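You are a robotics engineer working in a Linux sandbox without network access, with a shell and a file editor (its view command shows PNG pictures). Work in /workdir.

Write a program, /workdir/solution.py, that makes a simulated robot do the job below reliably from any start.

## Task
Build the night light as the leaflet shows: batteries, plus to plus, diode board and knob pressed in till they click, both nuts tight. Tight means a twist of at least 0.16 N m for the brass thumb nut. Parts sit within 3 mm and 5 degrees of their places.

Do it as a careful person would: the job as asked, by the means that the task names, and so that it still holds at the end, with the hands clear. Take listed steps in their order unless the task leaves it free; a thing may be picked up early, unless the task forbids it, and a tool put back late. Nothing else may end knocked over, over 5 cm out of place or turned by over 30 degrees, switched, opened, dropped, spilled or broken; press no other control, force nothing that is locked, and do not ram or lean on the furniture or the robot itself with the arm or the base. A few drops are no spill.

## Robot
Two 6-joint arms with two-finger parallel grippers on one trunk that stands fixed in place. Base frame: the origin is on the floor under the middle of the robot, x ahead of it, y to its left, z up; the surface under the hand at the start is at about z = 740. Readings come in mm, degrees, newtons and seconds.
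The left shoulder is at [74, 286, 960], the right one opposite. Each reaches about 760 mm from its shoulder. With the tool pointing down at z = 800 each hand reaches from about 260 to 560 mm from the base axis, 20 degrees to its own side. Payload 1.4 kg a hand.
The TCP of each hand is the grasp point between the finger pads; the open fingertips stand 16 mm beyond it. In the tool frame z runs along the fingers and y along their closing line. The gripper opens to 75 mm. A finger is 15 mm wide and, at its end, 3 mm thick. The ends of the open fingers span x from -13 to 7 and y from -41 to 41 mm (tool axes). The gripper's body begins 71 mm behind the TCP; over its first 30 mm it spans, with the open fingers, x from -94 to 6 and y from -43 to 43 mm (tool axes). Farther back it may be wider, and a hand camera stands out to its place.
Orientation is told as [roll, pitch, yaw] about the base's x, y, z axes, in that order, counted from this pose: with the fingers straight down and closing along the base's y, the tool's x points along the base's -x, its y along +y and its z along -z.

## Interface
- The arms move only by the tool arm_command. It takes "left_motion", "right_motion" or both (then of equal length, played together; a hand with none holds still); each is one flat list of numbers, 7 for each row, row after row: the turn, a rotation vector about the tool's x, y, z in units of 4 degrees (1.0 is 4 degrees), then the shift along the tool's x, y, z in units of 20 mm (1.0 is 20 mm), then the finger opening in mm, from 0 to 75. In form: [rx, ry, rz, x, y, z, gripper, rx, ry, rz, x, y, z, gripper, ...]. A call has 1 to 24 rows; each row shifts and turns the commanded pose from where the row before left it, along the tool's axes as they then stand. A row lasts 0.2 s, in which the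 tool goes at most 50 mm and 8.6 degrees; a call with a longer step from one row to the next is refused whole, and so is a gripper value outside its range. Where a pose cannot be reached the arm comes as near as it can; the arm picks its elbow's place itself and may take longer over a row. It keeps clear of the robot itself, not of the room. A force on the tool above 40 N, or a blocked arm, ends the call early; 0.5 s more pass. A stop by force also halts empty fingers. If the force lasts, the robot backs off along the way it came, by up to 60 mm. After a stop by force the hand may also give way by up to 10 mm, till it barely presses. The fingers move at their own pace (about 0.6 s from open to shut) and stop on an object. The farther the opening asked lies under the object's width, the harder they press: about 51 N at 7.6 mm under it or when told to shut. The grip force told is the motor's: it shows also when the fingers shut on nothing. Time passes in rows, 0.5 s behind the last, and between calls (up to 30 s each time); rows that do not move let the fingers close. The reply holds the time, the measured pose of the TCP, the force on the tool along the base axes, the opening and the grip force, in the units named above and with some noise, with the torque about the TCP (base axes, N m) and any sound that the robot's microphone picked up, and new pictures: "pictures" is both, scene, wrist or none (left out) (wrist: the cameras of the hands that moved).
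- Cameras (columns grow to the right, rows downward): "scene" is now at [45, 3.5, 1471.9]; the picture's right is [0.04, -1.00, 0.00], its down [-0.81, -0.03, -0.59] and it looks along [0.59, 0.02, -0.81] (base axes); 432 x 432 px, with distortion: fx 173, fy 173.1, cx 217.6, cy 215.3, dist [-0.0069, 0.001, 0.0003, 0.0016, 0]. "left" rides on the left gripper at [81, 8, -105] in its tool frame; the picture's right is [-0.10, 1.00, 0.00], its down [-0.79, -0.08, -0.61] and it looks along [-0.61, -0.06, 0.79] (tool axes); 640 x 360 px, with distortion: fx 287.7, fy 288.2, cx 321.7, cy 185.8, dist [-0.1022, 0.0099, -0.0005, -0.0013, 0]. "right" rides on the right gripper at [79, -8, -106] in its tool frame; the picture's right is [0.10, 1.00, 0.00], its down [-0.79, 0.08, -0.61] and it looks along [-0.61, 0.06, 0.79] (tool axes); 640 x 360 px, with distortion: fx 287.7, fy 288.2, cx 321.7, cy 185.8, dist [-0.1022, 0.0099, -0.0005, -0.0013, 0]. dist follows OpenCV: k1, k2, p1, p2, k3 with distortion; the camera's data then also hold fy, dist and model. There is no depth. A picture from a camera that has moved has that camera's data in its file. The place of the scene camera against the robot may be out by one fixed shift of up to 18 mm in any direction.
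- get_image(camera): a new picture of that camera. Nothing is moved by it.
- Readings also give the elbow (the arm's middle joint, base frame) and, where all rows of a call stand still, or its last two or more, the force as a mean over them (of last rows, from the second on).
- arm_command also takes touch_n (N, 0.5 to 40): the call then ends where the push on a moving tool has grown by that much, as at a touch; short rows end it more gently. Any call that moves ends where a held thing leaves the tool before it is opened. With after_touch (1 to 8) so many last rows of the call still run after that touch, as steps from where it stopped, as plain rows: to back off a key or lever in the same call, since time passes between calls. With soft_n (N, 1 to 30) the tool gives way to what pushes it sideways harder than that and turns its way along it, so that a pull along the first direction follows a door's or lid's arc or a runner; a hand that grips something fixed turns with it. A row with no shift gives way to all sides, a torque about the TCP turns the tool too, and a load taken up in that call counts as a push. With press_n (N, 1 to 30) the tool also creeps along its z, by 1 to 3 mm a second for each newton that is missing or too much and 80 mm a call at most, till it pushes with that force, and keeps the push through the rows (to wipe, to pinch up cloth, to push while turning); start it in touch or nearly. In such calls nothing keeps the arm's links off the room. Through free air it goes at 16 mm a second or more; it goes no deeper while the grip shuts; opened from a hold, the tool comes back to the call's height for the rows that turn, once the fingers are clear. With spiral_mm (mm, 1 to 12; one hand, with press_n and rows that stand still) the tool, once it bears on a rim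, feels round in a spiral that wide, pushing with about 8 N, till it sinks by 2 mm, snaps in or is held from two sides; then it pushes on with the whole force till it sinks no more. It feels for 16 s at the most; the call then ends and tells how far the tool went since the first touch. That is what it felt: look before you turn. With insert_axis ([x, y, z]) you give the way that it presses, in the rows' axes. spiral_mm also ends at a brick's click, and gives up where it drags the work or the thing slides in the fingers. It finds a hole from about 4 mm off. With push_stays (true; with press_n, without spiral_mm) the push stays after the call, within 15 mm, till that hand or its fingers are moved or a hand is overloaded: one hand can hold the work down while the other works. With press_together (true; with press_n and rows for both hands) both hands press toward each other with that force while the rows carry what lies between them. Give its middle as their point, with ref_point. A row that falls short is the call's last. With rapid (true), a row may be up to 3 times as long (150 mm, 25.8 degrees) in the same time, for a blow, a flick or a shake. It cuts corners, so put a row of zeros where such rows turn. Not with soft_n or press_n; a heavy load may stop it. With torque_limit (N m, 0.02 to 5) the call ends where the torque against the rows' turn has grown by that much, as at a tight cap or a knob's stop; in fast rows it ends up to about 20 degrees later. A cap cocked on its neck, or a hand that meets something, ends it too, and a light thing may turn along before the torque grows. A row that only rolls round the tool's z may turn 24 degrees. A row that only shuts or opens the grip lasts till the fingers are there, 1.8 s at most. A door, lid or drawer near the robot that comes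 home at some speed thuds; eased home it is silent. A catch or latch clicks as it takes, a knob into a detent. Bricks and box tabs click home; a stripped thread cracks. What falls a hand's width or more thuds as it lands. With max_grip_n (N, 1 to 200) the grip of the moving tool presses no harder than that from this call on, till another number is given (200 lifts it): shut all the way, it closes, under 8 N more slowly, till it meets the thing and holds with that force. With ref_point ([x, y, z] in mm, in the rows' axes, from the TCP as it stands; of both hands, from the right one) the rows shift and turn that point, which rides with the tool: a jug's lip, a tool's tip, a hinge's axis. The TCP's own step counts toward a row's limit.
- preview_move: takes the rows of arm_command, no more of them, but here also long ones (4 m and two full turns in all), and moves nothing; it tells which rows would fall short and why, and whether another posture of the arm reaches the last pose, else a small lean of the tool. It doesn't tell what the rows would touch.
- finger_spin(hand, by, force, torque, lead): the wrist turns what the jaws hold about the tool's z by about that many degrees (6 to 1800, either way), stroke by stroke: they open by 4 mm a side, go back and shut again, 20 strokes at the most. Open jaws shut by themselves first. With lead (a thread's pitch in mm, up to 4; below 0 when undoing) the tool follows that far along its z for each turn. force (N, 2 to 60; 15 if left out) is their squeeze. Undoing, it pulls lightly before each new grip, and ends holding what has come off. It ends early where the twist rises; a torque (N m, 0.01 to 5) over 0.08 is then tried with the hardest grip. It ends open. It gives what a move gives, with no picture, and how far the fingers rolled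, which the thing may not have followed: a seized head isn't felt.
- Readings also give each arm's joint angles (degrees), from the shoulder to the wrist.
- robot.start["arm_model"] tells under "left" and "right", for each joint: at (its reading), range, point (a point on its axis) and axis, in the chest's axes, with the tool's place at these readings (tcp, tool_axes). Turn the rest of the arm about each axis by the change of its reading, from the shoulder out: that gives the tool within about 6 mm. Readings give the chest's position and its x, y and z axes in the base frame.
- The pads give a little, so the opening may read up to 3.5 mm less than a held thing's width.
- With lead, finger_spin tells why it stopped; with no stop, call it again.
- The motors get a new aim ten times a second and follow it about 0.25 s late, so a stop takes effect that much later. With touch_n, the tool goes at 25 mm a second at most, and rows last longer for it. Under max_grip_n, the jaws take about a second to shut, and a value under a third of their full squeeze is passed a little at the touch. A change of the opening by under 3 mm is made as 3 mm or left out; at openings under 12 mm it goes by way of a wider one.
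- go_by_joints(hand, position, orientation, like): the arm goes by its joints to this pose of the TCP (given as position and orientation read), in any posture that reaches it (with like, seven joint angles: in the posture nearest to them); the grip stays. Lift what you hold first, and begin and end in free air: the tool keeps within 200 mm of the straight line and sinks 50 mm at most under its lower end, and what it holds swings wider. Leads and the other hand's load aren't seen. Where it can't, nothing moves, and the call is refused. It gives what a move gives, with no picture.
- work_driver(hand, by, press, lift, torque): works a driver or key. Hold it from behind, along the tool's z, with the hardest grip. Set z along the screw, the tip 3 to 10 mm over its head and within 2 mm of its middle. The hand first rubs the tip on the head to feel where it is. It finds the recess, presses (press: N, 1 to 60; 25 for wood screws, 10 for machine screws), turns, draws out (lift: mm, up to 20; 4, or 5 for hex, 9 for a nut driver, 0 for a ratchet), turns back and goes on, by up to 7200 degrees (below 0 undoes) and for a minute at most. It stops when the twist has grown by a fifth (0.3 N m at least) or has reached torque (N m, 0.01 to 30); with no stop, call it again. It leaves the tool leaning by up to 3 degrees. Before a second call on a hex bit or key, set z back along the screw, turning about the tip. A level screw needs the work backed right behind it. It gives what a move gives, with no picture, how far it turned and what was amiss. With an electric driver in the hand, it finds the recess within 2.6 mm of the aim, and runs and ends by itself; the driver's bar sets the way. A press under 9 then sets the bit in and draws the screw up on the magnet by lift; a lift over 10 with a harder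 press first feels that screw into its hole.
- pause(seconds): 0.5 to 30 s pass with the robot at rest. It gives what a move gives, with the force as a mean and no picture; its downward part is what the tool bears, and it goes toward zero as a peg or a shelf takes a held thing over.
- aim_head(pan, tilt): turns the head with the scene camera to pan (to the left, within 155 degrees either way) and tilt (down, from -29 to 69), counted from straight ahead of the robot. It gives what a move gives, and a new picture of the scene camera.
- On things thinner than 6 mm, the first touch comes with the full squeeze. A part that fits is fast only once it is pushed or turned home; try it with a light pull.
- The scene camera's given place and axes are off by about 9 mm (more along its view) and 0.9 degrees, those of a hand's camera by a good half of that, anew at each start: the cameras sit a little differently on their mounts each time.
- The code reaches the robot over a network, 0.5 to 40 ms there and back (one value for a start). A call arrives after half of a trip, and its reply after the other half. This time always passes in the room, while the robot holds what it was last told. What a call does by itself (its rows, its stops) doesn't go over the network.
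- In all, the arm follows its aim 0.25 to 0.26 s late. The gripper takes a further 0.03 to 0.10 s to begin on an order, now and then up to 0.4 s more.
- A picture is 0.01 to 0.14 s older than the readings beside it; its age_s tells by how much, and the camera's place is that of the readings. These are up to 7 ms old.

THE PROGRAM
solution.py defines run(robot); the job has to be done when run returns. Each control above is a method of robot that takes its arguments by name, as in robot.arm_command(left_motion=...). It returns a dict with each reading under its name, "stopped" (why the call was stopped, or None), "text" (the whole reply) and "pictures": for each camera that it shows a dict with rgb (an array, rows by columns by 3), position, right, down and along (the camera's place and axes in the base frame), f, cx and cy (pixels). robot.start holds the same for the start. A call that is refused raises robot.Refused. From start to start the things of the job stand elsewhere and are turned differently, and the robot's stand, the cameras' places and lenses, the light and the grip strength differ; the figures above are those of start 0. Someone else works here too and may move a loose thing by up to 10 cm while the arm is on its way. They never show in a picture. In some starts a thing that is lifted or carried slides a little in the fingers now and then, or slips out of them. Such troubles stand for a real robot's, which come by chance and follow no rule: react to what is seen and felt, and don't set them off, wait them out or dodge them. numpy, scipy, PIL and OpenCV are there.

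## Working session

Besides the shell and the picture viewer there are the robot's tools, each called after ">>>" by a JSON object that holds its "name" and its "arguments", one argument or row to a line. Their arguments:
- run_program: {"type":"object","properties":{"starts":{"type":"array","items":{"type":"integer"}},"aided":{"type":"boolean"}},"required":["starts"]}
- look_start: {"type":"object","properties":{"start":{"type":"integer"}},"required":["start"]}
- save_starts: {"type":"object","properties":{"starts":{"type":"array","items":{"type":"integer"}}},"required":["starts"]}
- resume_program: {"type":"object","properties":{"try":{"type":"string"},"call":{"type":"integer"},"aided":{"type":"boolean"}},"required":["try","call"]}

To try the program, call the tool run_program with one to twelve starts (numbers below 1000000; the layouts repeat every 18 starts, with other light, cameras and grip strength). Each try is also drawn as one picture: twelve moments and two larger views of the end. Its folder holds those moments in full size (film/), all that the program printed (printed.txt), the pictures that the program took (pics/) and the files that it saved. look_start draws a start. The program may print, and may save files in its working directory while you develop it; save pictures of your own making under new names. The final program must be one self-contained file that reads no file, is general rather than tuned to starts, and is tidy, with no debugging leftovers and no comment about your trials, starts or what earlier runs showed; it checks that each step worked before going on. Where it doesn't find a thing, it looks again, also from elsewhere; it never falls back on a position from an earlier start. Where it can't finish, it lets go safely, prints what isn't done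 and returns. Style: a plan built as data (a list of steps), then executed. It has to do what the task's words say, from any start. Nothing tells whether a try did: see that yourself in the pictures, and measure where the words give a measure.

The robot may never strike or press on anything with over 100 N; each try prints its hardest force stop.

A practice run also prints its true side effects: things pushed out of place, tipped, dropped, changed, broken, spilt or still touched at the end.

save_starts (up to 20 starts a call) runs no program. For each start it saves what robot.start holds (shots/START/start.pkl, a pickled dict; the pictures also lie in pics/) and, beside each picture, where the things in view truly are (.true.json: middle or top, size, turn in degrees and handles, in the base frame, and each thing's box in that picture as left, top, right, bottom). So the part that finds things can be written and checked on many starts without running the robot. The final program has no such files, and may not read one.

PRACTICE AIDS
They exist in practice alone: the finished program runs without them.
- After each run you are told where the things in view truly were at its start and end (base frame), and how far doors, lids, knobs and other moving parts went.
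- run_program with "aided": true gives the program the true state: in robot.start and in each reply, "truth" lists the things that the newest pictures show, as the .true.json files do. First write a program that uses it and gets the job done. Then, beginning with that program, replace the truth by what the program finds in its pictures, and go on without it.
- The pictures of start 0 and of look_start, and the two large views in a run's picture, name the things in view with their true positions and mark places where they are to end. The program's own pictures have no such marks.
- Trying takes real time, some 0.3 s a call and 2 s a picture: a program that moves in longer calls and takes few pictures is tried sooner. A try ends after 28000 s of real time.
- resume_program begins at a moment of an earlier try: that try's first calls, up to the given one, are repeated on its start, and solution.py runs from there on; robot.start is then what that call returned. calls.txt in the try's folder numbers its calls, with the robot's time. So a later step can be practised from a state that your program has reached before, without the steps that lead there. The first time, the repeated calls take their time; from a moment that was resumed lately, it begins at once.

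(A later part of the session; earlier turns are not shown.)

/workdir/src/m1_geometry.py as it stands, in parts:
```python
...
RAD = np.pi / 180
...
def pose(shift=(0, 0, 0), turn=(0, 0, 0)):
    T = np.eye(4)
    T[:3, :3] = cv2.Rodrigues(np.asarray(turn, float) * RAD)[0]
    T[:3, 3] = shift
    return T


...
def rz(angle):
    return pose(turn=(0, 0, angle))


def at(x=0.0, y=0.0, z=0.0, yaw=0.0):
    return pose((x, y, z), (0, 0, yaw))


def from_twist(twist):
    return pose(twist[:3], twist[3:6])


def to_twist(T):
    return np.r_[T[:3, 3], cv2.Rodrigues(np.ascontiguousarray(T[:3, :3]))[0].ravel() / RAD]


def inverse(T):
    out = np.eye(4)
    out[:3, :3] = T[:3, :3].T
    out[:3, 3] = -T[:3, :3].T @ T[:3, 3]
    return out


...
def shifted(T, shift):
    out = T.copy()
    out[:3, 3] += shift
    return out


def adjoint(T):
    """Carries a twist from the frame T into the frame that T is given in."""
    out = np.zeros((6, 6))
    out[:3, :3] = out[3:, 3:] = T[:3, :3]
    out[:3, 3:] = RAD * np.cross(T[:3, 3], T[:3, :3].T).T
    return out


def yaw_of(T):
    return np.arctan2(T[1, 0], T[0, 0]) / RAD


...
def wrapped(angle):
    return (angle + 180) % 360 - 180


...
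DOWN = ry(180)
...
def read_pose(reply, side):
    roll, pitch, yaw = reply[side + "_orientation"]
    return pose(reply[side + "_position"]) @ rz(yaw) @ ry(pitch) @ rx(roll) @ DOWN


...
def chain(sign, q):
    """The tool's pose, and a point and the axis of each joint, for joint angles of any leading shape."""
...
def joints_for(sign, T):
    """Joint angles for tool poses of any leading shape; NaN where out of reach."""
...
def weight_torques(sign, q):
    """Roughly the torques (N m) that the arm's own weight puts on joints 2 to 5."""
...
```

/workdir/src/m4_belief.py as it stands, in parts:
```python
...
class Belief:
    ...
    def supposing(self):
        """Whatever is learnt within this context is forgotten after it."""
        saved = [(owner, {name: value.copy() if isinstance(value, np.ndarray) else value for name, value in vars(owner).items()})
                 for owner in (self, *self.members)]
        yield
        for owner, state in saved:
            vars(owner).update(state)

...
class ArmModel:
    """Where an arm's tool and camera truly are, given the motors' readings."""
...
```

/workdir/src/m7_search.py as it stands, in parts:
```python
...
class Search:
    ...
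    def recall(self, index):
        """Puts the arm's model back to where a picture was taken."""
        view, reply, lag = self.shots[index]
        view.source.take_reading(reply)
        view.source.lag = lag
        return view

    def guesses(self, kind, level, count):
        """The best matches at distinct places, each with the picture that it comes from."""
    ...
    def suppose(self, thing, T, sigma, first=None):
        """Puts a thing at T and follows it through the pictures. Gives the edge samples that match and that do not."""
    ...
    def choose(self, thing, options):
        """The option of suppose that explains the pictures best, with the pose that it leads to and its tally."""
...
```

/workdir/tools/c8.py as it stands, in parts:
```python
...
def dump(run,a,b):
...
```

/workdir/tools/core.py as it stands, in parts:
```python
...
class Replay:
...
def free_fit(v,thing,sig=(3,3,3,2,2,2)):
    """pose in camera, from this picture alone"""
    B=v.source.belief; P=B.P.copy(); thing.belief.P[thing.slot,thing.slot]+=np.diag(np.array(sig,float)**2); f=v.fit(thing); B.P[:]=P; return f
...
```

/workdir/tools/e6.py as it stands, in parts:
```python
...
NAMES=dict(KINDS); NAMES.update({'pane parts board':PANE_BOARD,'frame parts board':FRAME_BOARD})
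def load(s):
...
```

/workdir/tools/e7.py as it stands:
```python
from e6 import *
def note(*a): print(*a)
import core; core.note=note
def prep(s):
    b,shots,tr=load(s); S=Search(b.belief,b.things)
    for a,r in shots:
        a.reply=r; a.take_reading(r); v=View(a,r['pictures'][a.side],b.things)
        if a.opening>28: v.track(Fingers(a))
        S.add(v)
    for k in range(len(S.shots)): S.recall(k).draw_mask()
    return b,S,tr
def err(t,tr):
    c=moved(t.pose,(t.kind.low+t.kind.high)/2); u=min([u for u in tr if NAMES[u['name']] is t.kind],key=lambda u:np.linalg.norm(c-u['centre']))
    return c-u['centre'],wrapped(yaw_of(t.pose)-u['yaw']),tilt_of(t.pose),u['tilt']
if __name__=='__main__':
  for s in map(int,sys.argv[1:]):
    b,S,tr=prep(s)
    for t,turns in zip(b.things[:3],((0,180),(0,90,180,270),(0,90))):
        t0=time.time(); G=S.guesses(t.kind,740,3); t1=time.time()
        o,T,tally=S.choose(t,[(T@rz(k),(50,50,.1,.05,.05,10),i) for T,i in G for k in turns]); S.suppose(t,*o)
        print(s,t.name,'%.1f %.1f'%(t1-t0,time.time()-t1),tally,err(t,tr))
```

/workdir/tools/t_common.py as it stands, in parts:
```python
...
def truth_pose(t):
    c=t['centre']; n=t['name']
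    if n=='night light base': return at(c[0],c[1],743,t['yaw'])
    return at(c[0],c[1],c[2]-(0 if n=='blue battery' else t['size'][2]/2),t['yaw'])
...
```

```bash
cd /workdir; cat > tools/e8.py <<'E'
from e7 import *
core.note=lambda *a:None
def show(b,tr,tag):
    print(tag)
    for a in b.arms: print('  ',a.side,a.errors[:19],'\n   sd',np.sqrt(np.diag(b.belief.P)[a.slot][:19]))
    for t in b.things[:3]:
        if t.known: print('  ',t.name,err(t,tr)[:2],np.sqrt(np.diag(b.belief.P)[t.slot]))
for s in map(int,sys.argv[1:]):
    b,S,tr=prep(s)
    with b.belief.supposing():
        for t in b.things[:3]:
            u=[u for u in tr if NAMES[u['name']] is t.kind][0]; print(S.suppose(t,truth_pose(u),(.5,.5,.1,.05,.05,.3)))
        show(b,tr,'pinned')
    for t,turns in zip(b.things[:3],((0,),(0,),(0,))):
        G=S.guesses(t.kind,740,2)
        o,T,tally=S.choose(t,[(T@rz(k),(50,50,.1,.05,.05,10),i) for T,i in G for k in turns]); S.suppose(t,*o)
        show(b,tr,t.name)
E
python3 tools/e8.py 0
```

```text
[1840.  629.]
[1436.  261.]
[731. 542.]
pinned
   left [ 1.25  4.83 -5.65  6.41  1.72  1.1  -0.02  0.03  0.79  0.49  3.09  7.24  1.66  0.43  0.66 -0.26 -0.29  0.4  -2.12] 
   sd [0.13 0.35 0.55 0.26 0.12 0.22 0.03 0.1  0.25 0.3  0.29 0.27 0.84 0.17 0.18 0.11 0.29 0.77 1.05]
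   right [-0.41 -1.87  1.08 -1.63  0.16  5.22  0.07  0.11  0.79  0.49  6.55 -4.1   2.99  0.18  0.18 -0.45 -0.53 -1.37 -1.01] 
   sd [0.11 0.28 0.48 0.17 0.1  0.19 0.02 0.1  0.25 0.3  0.31 0.25 0.77 0.15 0.16 0.11 0.24 0.68 0.93]
   base (array([-0.52,  0.55, -0.02]), np.float64(0.23887155313445874)) [0.4  0.4  0.1  0.05 0.05 0.1 ]
   pane board (array([-0.59,  0.23, -0.  ]), np.float64(0.14847685457164062)) [0.42 0.4  0.1  0.05 0.05 0.09]
   frame board (array([-0.96,  0.92,  0.01]), np.float64(-0.12337843188089437)) [0.44 0.44 0.1  0.05 0.05 0.1 ]
base
   left [-2.   -0.66  0.77  4.9   1.74  0.37  0.07  0.11  0.8   0.5   2.54  6.99  2.43  0.12  0.62 -0.27  0.15 -0.93 -0.99] 
   sd [0.31 0.56 0.82 0.44 0.19 0.35 0.03 0.1  0.25 0.3  0.34 0.32 0.87 0.2  0.23 0.11 0.35 0.97 1.13]
   right [ 2.26 -1.81  0.69 -1.37  0.07  5.42  0.08  0.11  0.81  0.5   6.53 -3.37  2.49  0.19  0.35 -0.4  -0.02 -0.52  0.56] 
   sd [0.28 0.51 0.71 0.33 0.18 0.29 0.03 0.1  0.25 0.3  0.37 0.33 0.84 0.19 0.22 0.11 0.34 0.97 1.07]
   base (array([-14.36,  20.94,   0.01]), np.float64(2.787386281834415)) [1.57 1.57 0.1  0.05 0.05 0.23]
pane board
   left [-2.29 -0.69  1.02  4.77  1.82  0.28  0.05  0.11  0.81  0.51  2.52  6.91  2.48  0.07  0.62 -0.27  0.1  -0.97 -0.97] 
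   sd [0.24 0.52 0.72 0.36 0.17 0.32 0.03 0.1  0.25 0.3  0.33 0.31 0.86 0.2  0.22 0.11 0.34 0.92 1.11]
   right [ 2.85 -1.29  0.16 -1.36  0.45  5.83  0.07  0.1   0.8   0.49  6.4  -3.92  3.31  0.26  0.4  -0.38 -0.48 -0.47 -1.02] 
   sd [0.2  0.32 0.5  0.17 0.1  0.19 0.03 0.1  0.25 0.3  0.31 0.25 0.76 0.15 0.16 0.11 0.23 0.65 0.88]
   base (array([-13.61,  23.32,   0.01]), np.float64(2.96723285092375)) [0.97 1.33 0.1  0.05 0.05 0.17]
   pane board (array([ 1.87, 24.47, -0.  ]), np.float64(2.782879946592601)) [1.46 0.79 0.1  0.05 0.05 0.18]
frame board
   left [-2.   -0.55  0.99  4.72  1.94  0.65  0.03  0.11  0.8   0.51  2.79  6.88  2.9   0.04  0.48 -0.28 -0.06 -1.09 -0.79] 
   sd [0.16 0.34 0.52 0.19 0.1  0.2  0.03 0.1  0.25 0.3  0.29 0.25 0.78 0.15 0.15 0.1  0.24 0.55 0.93]
   right [ 2.75 -1.26  0.26 -1.37  0.54  5.8   0.06  0.1   0.8   0.49  6.45 -4.04  2.99  0.15  0.35 -0.38 -0.35 -0.64 -0.76] 
   sd [0.15 0.31 0.5  0.16 0.1  0.19 0.02 0.1  0.25 0.3  0.31 0.25 0.74 0.14 0.16 0.11 0.22 0.64 0.86]
   base (array([-13.3 ,  21.94,   0.02]), np.float64(2.899131724520828)) [0.89 0.89 0.1  0.05 0.05 0.13]
   pane board (array([ 1.58, 23.21, -0.  ]), np.float64(2.713555462670911)) [1.06 0.77 0.1  0.05 0.05 0.12]
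   frame board (array([-28.64,  22.01,  -0.  ]), np.float64(-177.17360242532146)) [1.1  0.83 0.1  0.05 0.04 0.13]
```

```bash
cd /workdir; cat > tools/e9.py <<'E'
# collect free fits (relative poses) of base & boards for all survey shots -> fits/<s>.pkl
from e7 import *
core.note=lambda *a:None
import os; os.makedirs('/workdir/fits',exist_ok=True)
for s in map(int,sys.argv[1:]):
    b,S,tr=prep(s); out=[]; line=''
    for t,turns in zip(b.things[:3],((0,180),(0,90,180,270),(0,90))):
        G=S.guesses(t.kind,740,3)
        o,T,tally=S.choose(t,[(T@rz(k),(50,50,.1,.05,.05,10),i) for T,i in G for k in turns]); S.suppose(t,*o)
        e=err(t,tr); line+=f' | {tally} {e[0][:2].round(0)} {e[1]:.1f}'
    for k in range(len(S.shots)):
        v=S.recall(k); a=v.source
        for t in b.things[:3]:
            f=free_fit(v,t,(2,2,2,.7,.7,.7))
            if f and f.share>.6 and f.count>40:
                u=[u for u in tr if NAMES[u['name']] is t.kind][0]; Tt=truth_pose(u)
                if abs(wrapped(yaw_of(Tt)-yaw_of(t.pose)))>90: Tt=Tt@rz(180)
                out.append(dict(k=k,side=a.side,name=t.name,rel=f.relative,info=f.information,lens=f.lens,motors=a.motors,lag=a.lag,true=Tt,share=f.share,count=f.count))
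    pickle.dump((out,[(a.mount,a.errors) for a in b.arms]),open(f'/workdir/fits/{s}.pkl','wb')); print(s,len(out),line,flush=True)
E
(python3 tools/e9.py 0 1 2 3 4 5 6 7 8 > /tmp/a.txt 2>&1 &) ; python3 tools/e9.py 9 10 11 12 13 14 15 16 17 > /tmp/b.txt 2>&1; sleep 15; cat /tmp/a.txt /tmp/b.txt
```

```text
0 27  | [2146.  320.] [-14.  21.] 2.8 | [1558.  110.] [ 2. 24.] 2.8 | [1216.  274.] [-29.  22.] -177.2
1 28  | [2757.  272.] [  0. -14.] -1.8 | [1629.  189.] [-14. -16.] -2.3 | [1029.  290.] [ 13. -20.] -2.6
2 27  | [2784.  305.] [1. 9.] 1.7 | [1391.  185.] [8. 7.] 1.5 | [1081.  272.] [-8.  7.] -178.2
3 29  | [2414.  425.] [-10. -13.] -2.0 | [1782.  130.] [-15. -10.] -1.4 | [996.  41.] [ -29. -651.] 3.6
4 28  | [2951.  311.] [ -2. -10.] -2.0 | [1734.  152.] [-16. -15.] -1.8 | [1035.  169.] [ 11. -14.] 177.7
5 29  | [3167.  347.] [  4. -15.] -2.2 | [1450.  225.] [ -9. -15.] -2.0 | [1003.  158.] [ 13. -15.] -2.1
6 30  | [2404.  300.] [-9. -9.] -1.2 | [1601.  154.] [-11.  -6.] -0.7 | [1201.  299.] [-3. -9.] -1.1
7 29  | [2909.  394.] [1. 0.] 0.2 | [1474.  243.] [-2. -1.] -0.3 | [1053.  201.] [ 0. -1.] -0.7
8 27  | [2298.  666.] [11. 14.] 3.7 | [723. 450.] [11. 13.] 2.5 | [1077.  220.] [-8. 14.] 2.5
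9 20  | [1695.  714.] [-1. -8.] -1.2 | [766. 487.] [ 23. 615.] 179.6 | [657. 263.] [  5. -12.] -1.8
10 28  | [2315.  266.] [-2. -9.] -1.2 | [1617.  206.] [-4. -1.] -0.6 | [1253.  308.] [ 4. -6.] -1.4
11 27  | [2170.  518.] [-15.  -1.] -0.3 | [1000.  413.] [ 5. 13.] 1.4 | [1358.  277.] [-17.   9.] 1.8
12 28  | [2586.  280.] [ 5. -4.] -0.7 | [1620.  183.] [ 3. -4.] -0.4 | [1055.  292.] [ 9. -5.] 178.8
13 29  | [2297.  233.] [-18.   0.] -0.5 | [1504.  210.] [-15.   1.] 0.3 | [1224.  255.] [-13.  -3.] -0.3
14 27  | [2955.  396.] [5. 2.] 0.3 | [1547.  224.] [8. 4.] 0.5 | [812. 291.] [ 4. -3.] 90.8
15 27  | [2343.  248.] [-5.  9.] 1.1 | [1487.  133.] [ 4. 13.] 1.7 | [1249.  245.] [-15.  10.] 2.0
16 25  | [1395.  449.] [-17. -11.] -1.2 | [609. 867.] [-11.  26.] 0.5 | [1130.  371.] [-7. -3.] 179.5
17 27  | [2401.  217.] [-3.  5.] 1.1 | [1444.   98.] [5. 7.] 1.4 | [1205.  230.] [-4.  5.] 1.1
```

```bash
cd /workdir; cat > tools/f0.py <<'E'
from core import *
from scipy.optimize import least_squares
import scipy.linalg as sl
SIG=np.r_[[4.]*6,.04,.1,.25,.3,5,5,7,.5,.5,.5]; M0=np.r_[[0]*6,.07,.1,.8,.5,[0]*6]
def cam(e,sign,mount,m,lag):
    q=m+e[:6]-ArmModel.BACKLASH*lag; q[1:5]+=e[6:10]*weight_torques(sign,m); T,p,ax=chain(sign,q)
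    return T@mount@from_twist(e[10:16]),np.c_[RAD*np.cross(p,ax),ax].T
ALL=[]
for s in range(18):
    D,arms=pickle.load(open(f'/workdir/fits/{s}.pkl','rb'))
    for (mount,e0),side,sign in zip(arms,('left','right'),(1,-1)):
        F=[d for d in D if d['side']==side and np.linalg.norm((cam(e0,sign,mount,d['motors'],d['lag'])[0]@d['rel']-d['true'])[:3,3])<60 and abs(to_twist(inverse(d['true'])@cam(e0,sign,mount,d['motors'],d['lag'])[0]@d['rel'])[5])<10]
        W=[]
        for d in F:
            C=np.linalg.inv(d['info']+np.diag([1e-3]*6+[1/.3**2,1,1]))[:6,:6]; J=adjoint(inverse(d['true']))@cam(e0,sign,mount,d['motors'],d['lag'])[1]
            C=C+(J*ArmModel.SLACK_SIGMA**2)@J.T+np.diag([.4,.4,.3,.05,.05,.3])**2; W.append(np.linalg.inv(np.linalg.cholesky(C)))
        def res(e):
            r=[w@to_twist(inverse(d['true'])@cam(e,sign,mount,d['motors'],d['lag'])[0]@d['rel']) for d,w in zip(F,W)]
            return np.r_[np.concatenate(r),(e-M0)/SIG,(e[10:13]-e0[10:13])/[1,1,2]]
        o=least_squares(res,e0[:16],loss='soft_l1',f_scale=2); e=o.x
        out=''
        for P in ((350,200,780),(450,300,780),(300,0,780),(350,200,950)):
            q=joints_for(sign,at(P[0],sign*P[1],P[2])@DOWN); qq=q+e[:6]; qq[1:5]+=e[6:10]*weight_torques(sign,q); out+=str((chain(sign,qq)[0]-chain(sign,q)[0])[:3,3].round(0))
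        print(s,side[0],len(F),'rms %.1f'%np.sqrt((o.fun**2).mean()),e[:6].round(1),'ekf',e0[:6].round(1),out); ALL.append((sign,e))
pickle.dump(ALL,open('/workdir/fits/all.pkl','wb'))
E=np.array([e for s,e in ALL]); print(E.mean(0),'\n',E.std(0)); print(np.corrcoef(E[:,:6].T))
E
python3 tools/f0.py
```

```text
0 l 14 rms 2.6 [ 0.9  5.3 -6.3  6.4  1.9  1.2] ekf [-2.  -0.5  1.   4.7  1.9  0.6] [ 0. -0. -4.][-5. -1. -7.][-3.  2. -8.][-1. -0.  2.]
0 r 13 rms 1.0 [ 0.1 -1.8  1.3 -1.8  0.8  5.6] ekf [ 2.7 -1.3  0.3 -1.4  0.5  5.8] [1. 3. 1.][1. 3. 1.][2. 3. 1.][ 0.  2. -1.]
1 l 16 rms 1.6 [-1.  -2.8  1.9 -2.5 -3.1 -2.5] ekf [ 1.5 -0.8 -0.4 -1.9 -3.3 -2.6] [-0. -2.  3.][ 1. -0.  1.][-1. -1.  4.][-1. -2.  0.]
1 r 12 rms 1.9 [-1.3  2.4 -3.1  3.6 -2.3 -4.2] ekf [-3.3 -0.9  0.8  2.9 -2.4 -3.5] [-2. -4. -0.][-5. -5. -3.][-1. -7. -1.][-3. -4.  2.]
2 l 15 rms 1.1 [ 0.2 -0.3 -0.2 -0.   0.8  2.6] ekf [-1.2 -1.5  0.7 -0.1  0.8  2.6] [ 0. -0. -0.][-1. -1. -0.][ 0. -0. -1.][-0. -0. -0.]
2 r 12 rms 1.4 [-0.2 -2.7  1.9 -2.9 -1.6 -2.9] ekf [ 1.  -0.7 -0.5 -2.4 -1.5 -3.1] [1. 2. 2.][3. 1. 2.][-1.  2.  3.][ 1.  2. -0.]
3 l 9 rms 0.7 [ 0.4 -1.5  0.8 -1.4 -0.8 -1.5] ekf [ 1.5 -1.7  0.8 -1.3 -0.9 -2.1] [-0. -3.  2.][ 1. -4.  1.][-3. -3.  2.][-1. -3.  0.]
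3 r 12 rms 1.7 [-0.7  2.6 -4.   3.9 -0.8  0.5] ekf [-1.6 -0.6  0.2  3.1 -0.8  0.6] [ 2. -1. -2.][-2. -2. -4.][ 1. -2. -4.][ 1. -1.  2.]
4 l 16 rms 1.1 [ 0.6 -2.6  1.9 -2.6  0.6 -1.3] ekf [ 2.7 -1.8  0.7 -2.2  0.6 -1.4] [ 0. -1.  2.][ 2. -2.  3.][-1. -2.  3.][-0. -1. -0.]
4 r 12 rms 2.1 [ 0.2  3.4 -4.   4.6  1.8 -2.3] ekf [-1.3 -0.8  0.8  3.5  1.8 -1.8] [-0. -7. -1.][-4. -6. -2.][ 1. -7. -3.][-2. -7.  2.]
5 l 17 rms 1.9 [-0.8 -2.2  1.4 -2.2 -2.2 -0.5] ekf [ 1.7 -0.7 -0.4 -1.9 -2.  -0.6] [ 1. -2.  2.][ 2. -0.  1.][ 1. -2.  3.][ 0. -2. -0.]
5 r 12 rms 1.5 [ 0.1  1.9 -2.7  2.9  0.6 -1.2] ekf [-1.8 -1.   1.   2.   0.7 -1.1] [-1. -2. -1.][-3. -2. -2.][-1. -3. -3.][-1. -2.  1.]
6 l 16 rms 0.8 [-1.1 -0.5 -0.1 -0.1 -2.1  2.6] ekf [ 0.2 -1.   0.3 -0.1 -2.1  2.3] [-0. -2.  2.][-1. -1.  1.][ 1. -1.  2.][-1. -2.  1.]
6 r 14 rms 1.3 [ 0.2  1.8 -2.5  2.4  0.1 -3. ] ekf [-0.5 -0.8  0.4  1.9  0.3 -3.3] [ 0. -2. -1.][-2. -1. -2.][-2. -3. -2.][-1. -2.  1.]
7 l 17 rms 0.8 [ 0.5 -1.2  0.5 -1.2  1.5  1.6] ekf [ 0.6 -1.2  0.3 -1.   1.5  1.5] [2. 0. 1.][ 2. -0.  2.][ 2. -2.  1.][1. 0. 0.]
7 r 12 rms 1.0 [-0.6  0.3 -0.9  0.4 -1.1  1.2] ekf [-0.4 -0.8  0.2  0.1 -0.9  1.6] [ 1.  1. -0.][-0.  0. -1.][ 1.  1. -0.][0. 1. 0.]
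8 l 15 rms 1.2 [-0.2 -0.8  0.1 -0.3 -0.1  2.4] ekf [-3.1 -1.   0.4 -0.5 -0.2  1.8] [-0. -1.  1.][-1. -1.  1.][ 0. -1.  1.][-1. -1.  0.]
8 r 12 rms 2.3 [-0.7 -4.4  3.8 -4.6 -2.1  5. ] ekf [ 1.2 -2.4  1.1 -4.1 -1.7  4.8] [0. 6. 4.][3. 5. 4.][1. 7. 6.][ 0.  6. -0.]
9 l 12 rms 0.7 [-0.1 -1.2 -0.1 -0.7 -0.4 -0.1] ekf [ 1.4  0.7 -3.1  1.2 -0.5 -0.8] [ 3. -2.  2.][ 3. -1.  2.][ 1. -3.  3.][ 1. -1.  2.]
9 r 1 rms 0.6 [ 4.3  2.  -2.8 -1.8  2.9  4.2] ekf [ 0.  -5.5 -3.1  6.4  4.6  1.8] [10. 22. -8.][ 13.  25. -12.][ -7.  26. -12.][11. 23. -6.]
10 l 15 rms 2.7 [-0.1 -1.8  0.3 -1.2 -0.4  1. ] ekf [ 0.6 -1.2 -0.1 -1.5 -0.3  0.2] [ 4. -3.  4.][ 4. -1.  4.][ 2. -4.  5.][ 1. -2.  3.]
10 r 13 rms 1.5 [-1.2  0.2 -1.   0.7 -2.2  1.7] ekf [-1.6 -1.   0.3  0.4 -2.2  2.3] [1. 1. 0.][-1. -1. -1.][ 1. -0. -0.][0. 1. 1.]
11 l 15 rms 2.2 [-0.1  3.  -4.2  4.2  0.9  1.1] ekf [-1.  -0.1 -0.2  3.6  0.8  1.3] [ 0.  2. -3.][-4.  2. -6.][ 0.  4. -7.][0. 2. 1.]
11 r 12 rms 1.0 [ 0.5 -2.1  1.4 -2.1  0.5 -0.2] ekf [ 2.4 -0.5 -0.3 -1.6  0.6  0. ] [1. 1. 1.][2. 2. 1.][-1.  2.  2.][ 0.  1. -1.]
12 l 16 rms 2.8 [ 0.4 -3.7  2.6 -3.4  1.1  1.2] ekf [ 1.1 -1.8  0.5 -2.8  1.3  0.7] [ 2. -0.  3.][ 3. -0.  4.][ 2. -2.  4.][1. 0. 0.]
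12 r 12 rms 1.4 [ 0.8 -0.5  0.1 -1.1  1.2 -1.9] ekf [ 0.2  0.5 -0.6 -1.   1.3 -1.8] [ 2.  0. -1.][ 2.  1. -2.][-1.  1. -2.][ 2.  0. -2.]
13 l 13 rms 2.7 [-0.7  2.  -3.   2.7 -0.3  0.1] ekf [ 0.3 -0.3  0.4  1.9 -0.4  0.5] [ 2.  2. -1.][-2.  4. -3.][ 2.  3. -3.][1. 2. 1.]
13 r 16 rms 2.1 [ 0.2  3.  -3.6  3.4  0.9  0.5] ekf [ 0.2 -0.6  0.2  2.8  0.9  0.3] [ 1. -1. -2.][-2. -1. -3.][ 0. -2. -4.][ 0. -1.  1.]
14 l 9 rms 0.8 [-0.6 -1.9  1.3 -2.  -1.9 -0.2] ekf [-1.1 -1.2  0.5 -1.7 -1.8 -0.4] [ 0. -2.  1.][ 1. -1.  1.][-0. -2.  2.][-0. -2. -1.]
14 r 10 rms 1.1 [-0.1 -3.1  2.4 -2.9 -1.  -0.6] ekf [ 0.3 -0.9 -0.5 -1.9 -1.1 -0.3] [-1.  2.  3.][1. 2. 3.][-1.  2.  4.][-1.  2. -0.]
15 l 14 rms 1.4 [-0.9  1.9 -2.7  2.8 -1.1  1. ] ekf [-2.2 -0.6  0.3  2.2 -1.1  1.1] [-0.  1. -0.][-3.  2. -2.][ 1.  2. -2.][-1.  1.  2.]
15 r 13 rms 0.9 [-0.3 -2.1  1.  -1.5 -1.   1.4] ekf [ 1.3 -1.  -0.2 -1.3 -0.9  1.2] [1. 3. 3.][2. 2. 3.][1. 3. 4.][-0.  2.  1.]
16 l 16 rms 1.2 [ 0.3  0.6 -1.6  1.1  0.9  0.5] ekf [ 0.6 -1.4  0.5  0.7  0.6 -0.1] [ 2.  0. -0.][ 0.  0. -1.][ 1. -0. -1.][1. 1. 1.]
16 r 9 rms 1.6 [-0.2 -0.7  0.2 -0.7 -0.9 -0.8] ekf [ 3.8  0.  -0.4 -0.9 -0.1  3.4] [-1.  1. -0.][-1.  0. -1.][-1. -0. -1.][-1.  1. -1.]
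17 l 13 rms 1.6 [ 0.2  1.  -1.6  0.7  0.7 -1.3] ekf [-0.4 -1.   0.2  0.2  0.8 -0.9] [4. 1. 0.][3. 1. 1.][ 3. -1.  0.][3. 1. 1.]
17 r 14 rms 1.0 [ 0.7 -1.9  1.2 -1.8  0.7 -1.3] ekf [ 1.5 -0.7 -0.3 -1.3  0.8 -2.1] [0. 0. 1.][1. 1. 2.][-1.  1.  2.][-1.  0. -0.]
[-0.01 -0.24 -0.56  0.03 -0.21  0.26  0.04  0.1   0.8   0.5   0.44 -0.6   0.57  0.04  0.03 -0.02] 
 [0.92 2.27 2.32 2.62 1.4  2.15 0.05 0.01 0.   0.01 2.68 3.1  4.97 0.42 0.21 0.29]
[[ 1.    0.14 -0.13 -0.11  0.79  0.19]
 [ 0.14  1.   -0.99  0.95  0.39 -0.11]
 [-0.13 -0.99  1.   -0.96 -0.38  0.11]
 [-0.11  0.95 -0.96  1.    0.26 -0.19]
 [ 0.79  0.39 -0.38  0.26  1.    0.18]
 [ 0.19 -0.11  0.11 -0.19  0.18  1.  ]]
```

```bash
cd /workdir; cat > tools/f1.py <<'E'
from core import *
from scipy.optimize import least_squares
SIG=np.r_[[4.]*6,.04,.1,.25,.3,5,5,7,.5,.5,.5,[30]*3]; M0=np.r_[[0]*6,.07,.1,.8,.5,[0]*9]
def cam(e,sign,mount,m,lag,mode):
    q=m+e[:6]-ArmModel.BACKLASH*lag; q[1:5]+=e[6:10]*weight_torques(sign,m); T,p,ax=chain(sign,q); x=e[16:19]
    if mode=='base': T=shifted(T,x)
    if mode=='swing': T=shifted(T,rz(-sign*q[0])[:3,:3]@x)
    if mode=='tool': T=T@pose(x)
    if mode=='tcp':
        q0=q.copy(); q0[3:]-=e[3:6]; T[:3,3]=chain(sign,q0)[0][:3,3]+x*.1
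    return T@mount@from_twist(e[10:16]),np.c_[RAD*np.cross(p,ax),ax].T
def data(s,side):
    D,arms=pickle.load(open(f'/workdir/fits/{s}.pkl','rb')); sign=1 if side=='left' else -1; mount,e0=arms[side=='right']; e0=np.r_[e0[:16],0,0,0]
    F=[d for d in D if d['side']==side and np.linalg.norm((cam(e0,sign,mount,d['motors'],d['lag'],'')[0]@d['rel']-d['true'])[:3,3])<60 and abs(to_twist(inverse(d['true'])@cam(e0,sign,mount,d['motors'],d['lag'],'')[0]@d['rel'])[5])<10]
    W=[]
    for d in F:
        C=np.linalg.inv(d['info']+np.diag([1e-3]*6+[1/.3**2,1,1]))[:6,:6]; J=adjoint(inverse(d['true']))@cam(e0,sign,mount,d['motors'],d['lag'],'')[1]
        C=C+(J*ArmModel.SLACK_SIGMA**2)@J.T+np.diag([.4,.4,.3,.05,.05,.3])**2; W.append(np.linalg.inv(np.linalg.cholesky(C)))
    return F,W,sign,mount,e0
def solve(s,side,mode):
    F,W,sign,mount,e0=data(s,side)
    def res(e):
        r=[w@to_twist(inverse(d['true'])@cam(e,sign,mount,d['motors'],d['lag'],mode)[0]@d['rel']) for d,w in zip(F,W)]
        return np.r_[np.concatenate(r),(e-M0)/SIG,(e[10:13]-e0[10:13])/[1,1,2]]
    return least_squares(res,e0,loss='soft_l1',f_scale=2),sign
if __name__=='__main__':
  for s,side in ((0,'left'),(1,'right'),(4,'right'),(8,'right'),(11,'left'),(12,'left'),(13,'right'),(1,'left'),(5,'left')):
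    for mode in ('','base','swing','tool','tcp'):
        o,_=solve(s,side,mode); print(s,side,mode.ljust(6),'cost %.0f'%o.cost,o.x[:6].round(1),o.x[16:].round(1))
E
python3 tools/f1.py
```

```text
0 left        cost 194 [ 0.9  5.3 -6.3  6.4  1.9  1.2] [0. 0. 0.]
0 left base   cost 19 [ 1.  -0.6  1.3  4.4  1.9  1.3] [26.  -0.6  1.6]
0 left swing  cost 164 [-1.3  1.6  3.1  0.2  2.  -1.1] [ 15.5 -14.8  24. ]
0 left tool   cost 180 [ 0.7  4.9  1.9 -1.6  1.9  1.2] [ -0.5   0.8 -37.1]
0 left tcp    cost 43 [ 0.3 -1.   5.   1.   2.   0.6] [243.6   3.8 161.2]
1 right        cost 104 [-1.3  2.4 -3.1  3.6 -2.3 -4.2] [0. 0. 0.]
1 right base   cost 25 [-0.6 -0.7  1.6  1.9 -2.5 -3.5] [17.3 -1.3  3.6]
1 right swing  cost 88 [-0.4  0.1  2.3  0.5 -2.3 -3.1] [12.4 -6.1 11.3]
1 right tool   cost 96 [-1.2  2.2  1.6 -0.9 -2.3 -3.9] [ -4.4  -0.6 -19.2]
1 right tcp    cost 40 [ 0.3 -0.9  2.8  0.9 -2.6 -2.8] [152.6  -9.5  69. ]
4 right        cost 120 [ 0.2  3.4 -4.   4.6  1.8 -2.3] [0. 0. 0.]
4 right base   cost 27 [ 0.8 -0.7  2.3  1.9  1.8 -1.9] [19.4  0.8  7.1]
4 right swing  cost 105 [ 0.7  0.5  1.7  1.3  1.9 -1.8] [13.  -3.9 11.5]
4 right tool   cost 113 [-0.   3.2  1.5 -0.9  1.8 -2.6] [ -3.    0.5 -24. ]
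4 right tcp    cost 46 [-0.  -1.   3.8  0.7  1.8 -3.1] [180.9   3.6 112. ]
8 right        cost 130 [-0.7 -4.4  3.8 -4.6 -2.1  5. ] [0. 0. 0.]
8 right base   cost 39 [ 0.4 -0.5 -2.3 -2.  -1.9  6. ] [-15.5 -11.5  -7.5]
8 right swing  cost 101 [-2.1 -0.6 -1.3 -2.7 -2.1  3.6] [-16.9  10.9  -4.5]
8 right tool   cost 125 [-0.9 -4.7 -2.4  2.1 -2.1  4. ] [ 2.1  3.9 30. ]
8 right tcp    cost 63 [ 1.   0.7 -3.6 -1.8 -1.8  7. ] [-138.   -90.9  -64.5]
11 left        cost 159 [-0.1  3.  -4.2  4.2  0.9  1.1] [0. 0. 0.]
11 left base   cost 45 [ 0.6 -1.   3.4  0.4  0.9  1.5] [18.6  3.  11.7]
11 left swing  cost 133 [-1.9 -0.5  4.8 -1.5  0.9 -0.6] [ 16.3 -12.2  20.4]
11 left tool   cost 150 [-0.2  3.   2.  -2.   0.9  1. ] [  0.5   0.3 -29.3]
11 left tcp    cost 55 [ 0.1 -2.2  3.4  1.5  0.9  1.3] [169.3  25.7  54.1]
12 left        cost 167 [ 0.4 -3.7  2.6 -3.4  1.1  1.2] [0. 0. 0.]
12 left base   cost 130 [ 0.4 -1.3  0.8 -3.5  1.2  1.1] [-9.2  0.9  3.4]
12 left swing  cost 162 [ 1.  -2.1 -0.1 -2.1  1.2  1.8] [-6.7  4.  -4.3]
12 left tool   cost 166 [ 0.4 -3.7  0.2 -0.8  1.1  1.2] [ 1.7  0.  10.7]
12 left tcp    cost 141 [-0.1 -0.7 -2.3 -0.8  1.2  0.7] [-79.9   9.5 -71.8]
13 right        cost 152 [ 0.2  3.  -3.6  3.4  0.9  0.5] [0. 0. 0.]
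13 right base   cost 76 [ 0.5 -0.6 -0.3  3.2  1.   0.9] [15.   0.2 -3.8]
13 right swing  cost 145 [0.2 1.4 0.5 0.7 0.9 0.5] [ 6.6 -0.3 10.8]
13 right tool   cost 147 [ 0.1  3.   0.8 -1.   1.   0.6] [ -1.5  -0.8 -19.8]
13 right tcp    cost 87 [ 0.1 -0.2  2.7 -0.1  1.   0.5] [143.6   0.8 102.2]
1 left        cost 85 [-1.  -2.8  1.9 -2.5 -3.1 -2.5] [0. 0. 0.]
1 left base   cost 49 [-0.7 -0.9 -0.9 -1.5 -3.1 -2.3] [-8.   3.  -2.4]
1 left swing  cost 81 [-0.6 -1.5 -1.5 -0.3 -3.1 -2.1] [-5.5  3.  -8.5]
1 left tool   cost 83 [-1.1 -2.8 -0.8  0.3 -3.1 -2.7] [ 0.8 -0.2 12.7]
1 left tcp    cost 60 [ 0.4 -0.2 -2.1 -1.  -3.1 -1.1] [-70.8  19.3 -31.6]
5 left        cost 97 [-0.8 -2.2  1.4 -2.2 -2.2 -0.5] [0. 0. 0.]
5 left base   cost 54 [-0.5 -0.4  0.1 -2.5 -2.1 -0.3] [-8.2  2.9  3.6]
5 left swing  cost 94 [-0.2 -1.5 -1.  -0.4 -2.1  0.1] [-3.   4.  -7.8]
5 left tool   cost 96 [-0.9 -2.1  0.1 -0.8 -2.2 -0.6] [ 1.2 -0.   5.7]
5 left tcp    cost 66 [ 0.2 -0.4 -2.2 -0.2 -2.1  0.7] [-75.5  21.5 -56.9]
```

```bash
cd /workdir; cat > tools/f2.py <<'E'
from f1 import *
import f1
f1.SIG[:6]=(.7,.7,.7,3,3,3)
ALL=[]
for s in range(18):
    st=Replay(glob.glob(f'/workdir/runs/02[78]_start{s}')[0]).start
    for side in ('left','right'):
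        if (s,side)==(9,'right'): continue
        o,sign=solve(s,side,'base'); e=o.x; out=''
        Q=[joints_for(sign,read_pose(st,side))]+[joints_for(sign,at(P[0],sign*P[1],P[2])@DOWN) for P in ((350,200,780),(400,300,850))]
        d=[]
        for q in Q:
            qq=q+e[:6]; qq[1:5]+=e[6:10]*weight_torques(sign,q); d.append((chain(sign,qq)[0]-chain(sign,q)[0])[:3,3]+e[16:])
        print(s,side[0],'%3.0f'%o.cost,e[:6].round(1),e[16:].round(1),*[x.round(0) for x in d],'max %.0f'%abs(o.fun).max()); ALL.append((sign,e,np.array(d),o.cost))
pickle.dump(ALL,open('/workdir/fits/all.pkl','wb'))
E=np.array([a[1] for a in ALL]); print(E.mean(0),'\n',E.std(0)); D=np.array([a[2] for a in ALL]); print(D.mean(0),D.std(0))
E
python3 tools/f2.py
```

```text
0 l  21 [ 0.9 -0.4  0.2  5.4  1.9  1.3] [25.7 -1.  -2.4] [ 7. 17. -1.] [1. 7. 2.] [-0. -1.  2.] max 2
0 r  27 [ 0.4 -0.6 -0.2 -1.3  0.8  5.8] [-4.6 -3.7 -0.6] [-0.  1. -0.] [ 1.  2. -0.] [ 1.  1. -0.] max 3
1 l  51 [-0.7 -0.7 -0.2 -2.2 -3.1 -2.2] [-8.2  3.1  1. ] [-3. -4.  2.] [-1. -3.  1.] [ 0.  0. -0.] max 11
1 r  27 [-0.6 -0.5  0.3  3.  -2.5 -3.4] [17.  -1.5 -1.3] [ 1. -9.  0.] [-0. -5.  1.] [-0. -0.  0.] max 3
2 l  44 [ 0.4 -1.   0.4 -0.1  0.8  2.8] [ 4.   1.  -0.3] [ 1.  2. -1.] [1. 0. 1.] [ 0. -1.  0.] max 3
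2 r  25 [-0.3 -0.6 -0.3 -2.6 -1.5 -3. ] [-10.5  -1.2   0.5] [-0. -7. -0.] [0. 3. 0.] [ 1. -1. -0.] max 2
3 l  16 [ 0.2 -0.9 -0.  -1.  -0.8 -1.6] [-1.9 -0.6 -1.1] [-2. -3.  0.] [ 1. -4.  1.] [ 1. -3.  0.] max 2
3 r  17 [-0.2 -0.6 -0.   3.3 -0.8  0.8] [15.2 -1.8 -1.8] [-0. -3.  1.] [ 1. -4.  2.] [-0. -0.  1.] max 2
4 l  46 [ 0.2 -1.3  0.2 -1.9  0.6 -1.6] [-4.9 -2.5 -1.6] [-1. -3. -0.] [ 2. -3.  1.] [ 1. -1.  1.] max 3
4 r  29 [ 0.8 -0.6  0.4  3.7  1.8 -1.9] [18.9  1.1 -0.7] [1. 7. 2.] [ 0. -7.  2.] [-1. -1.  2.] max 6
5 l  55 [-0.5 -0.3 -0.  -2.4 -2.1 -0.3] [-8.3  3.   3.2] [-1. -2.  1.] [-1. -2.  2.] [-0.  0.  1.] max 15
5 r  22 [ 0.5 -0.5  0.2  2.2  0.7 -1.1] [12.8  0.7 -0.5] [1. 5. 0.] [-0. -3.  0.] [-1.  1. -0.] max 3
6 l  27 [-0.4 -0.7 -0.1  0.2 -2.1  3.1] [ 2.1  4.3 -1.7] [-2.  0.  1.] [ 1. -2.  1.] [ 1. -2.  1.] max 2
6 r  26 [ 0.5 -0.5  0.1  1.9  0.2 -2.7] [10.5 -0.5 -0.2] [ 0. -3.  0.] [-0. -4.  1.] [-0. -0.  1.] max 3
7 l  34 [ 0.4 -0.9 -0.2 -0.5  1.5  1.5] [-0.5 -0.6 -3.1] [ 1.  0. -1.] [ 4. -1. -0.] [2. 0. 0.] max 2
7 r  29 [-0.   0.  -0.1 -0.1 -1.1  1.7] [ 1.8 -4.4  1.8] [ 3.  0. -0.] [-0. -0.  0.] [ 1.  0. -0.] max 3
8 l  43 [ 0.  -1.   0.3 -0.3 -0.1  2.6] [2.  1.1 0.2] [-1.  0.  0.] [ 0. -1.  2.] [-0. -1.  1.] max 9
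8 r  41 [ 0.3 -0.4 -0.4 -3.8 -1.9  6. ] [-15.8 -11.2   0.7] [-5.  7.  1.] [-1.  5.  1.] [ 2.  1. -0.] max 4
9 l  13 [-0.1 -0.4 -0.1 -1.6 -0.4 -0.2] [-4.6  0.1  4.9] [-1. -4.  3.] [-0. -2.  3.] [ 0. -0.  2.] max 2
10 l 155 [-0.2 -0.9 -0.3 -1.3 -0.4  0.9] [-3.8 -0.8  1.4] [ 1. -4.  3.] [ 3. -3.  3.] [ 2. -1.  3.] max 13
10 r  59 [-0.5 -0.6  0.1  0.4 -2.2  2.1] [ 4.2 -5.   0.5] [-1. -0.  1.] [-0. -1.  1.] [0. 0. 0.] max 7
11 l  48 [ 0.5 -0.8  0.6  3.   0.9  1.4] [18.   2.4  0.7] [ 2. -6.  1.] [-1.  7.  1.] [-1.  1.  0.] max 6
11 r  22 [ 0.2 -0.4 -0.2 -1.8  0.5 -0.4] [-7.2  0.6  0.7] [-1.  2. -0.] [0. 2. 0.] [ 0.  0. -0.] max 3
12 l 132 [ 0.3 -1.   0.1 -3.   1.2  1.1] [-9.6  0.9  1.1] [-0. -3.  0.] [ 2. -2.  1.] [1. 2. 1.] max 17
12 r  50 [ 0.7 -0.1  0.  -1.4  1.1 -2. ] [-2.3  0.5  2.1] [ 1.  1. -2.] [ 0. -0. -1.] [ 1. -0. -1.] max 8
13 l 101 [ 0.1 -0.6  0.5  1.7 -0.4  0.6] [13.6  1.5  1.8] [4. 9. 1.] [1. 3. 3.] [ 0. -0.  2.] max 12
13 r  77 [ 0.4 -0.4  0.   2.9  1.   0.8] [14.7  0.3 -2. ] [ 4. 10.  0.] [ 2. -4.  1.] [1. 1. 0.] max 10
14 l  15 [-0.4 -0.5 -0.1 -1.7 -1.8 -0. ] [-5.3  2.3  0.4] [-0. -2. -0.] [-0. -3.  0.] [ 1. -1. -1.] max 1
14 r  13 [ 0.2 -0.7 -0.1 -2.5 -1.  -0.2] [-9.  -3.7  1.7] [ 1. -3.  0.] [-1.  3.  2.] [0. 0. 1.] max 2
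15 l  19 [-0.5 -0.2  0.3  1.9 -1.2  1.4] [11.3  1.9  2. ] [3. 8. 1.] [-1.  4.  3.] [-1.  0.  2.] max 2
15 r  22 [-0.2 -0.7 -0.  -1.7 -1.   1.6] [-5.5 -2.4  2.5] [-0.  1.  2.] [-0.  2.  2.] [-0.  1.  2.] max 2
16 l  54 [ 0.2 -0.7 -0.   0.8  0.9  0.4] [ 6.  -1.2 -0.4] [3. 3. 0.] [2. 1. 1.] [1. 0. 1.] max 6
16 r  55 [ 0.1  0.   0.  -1.3 -0.9 -0.6] [-2.5 -3.6  4.1] [ 2. -3. -0.] [-2. -1.  0.] [-1. -1. -1.] max 7
17 l  72 [ 0.3 -0.1 -0.1 -0.   0.8 -1.2] [ 4.2 -0.2  2.2] [3. 1. 2.] [3. 2. 2.] [3. 1. 2.] max 8
17 r  33 [ 0.5 -0.6 -0.  -1.6  0.7 -1.6] [-5.5  0.8  0.6] [-1. -0. -0.] [-0.  2.  0.] [-0.  0.  0.] max 2
[ 0.1  -0.57  0.04 -0.1  -0.29  0.33  0.04  0.1   0.8   0.5   0.42 -0.84  0.46 -0.04  0.03 -0.01  2.05 -0.58  0.47] 
 [ 0.4   0.3   0.23  2.19  1.31  2.16  0.02  0.02  0.    0.01  2.72  3.06  5.05  0.36  0.22  0.26 10.02  2.84  1.79]
[[ 0.56  0.44  0.51]
 [ 0.41 -0.29  1.17]
 [ 0.37 -0.18  0.65]] [[2.19 5.25 1.07]
 [1.33 3.29 0.94]
 [0.93 0.92 0.96]]
```

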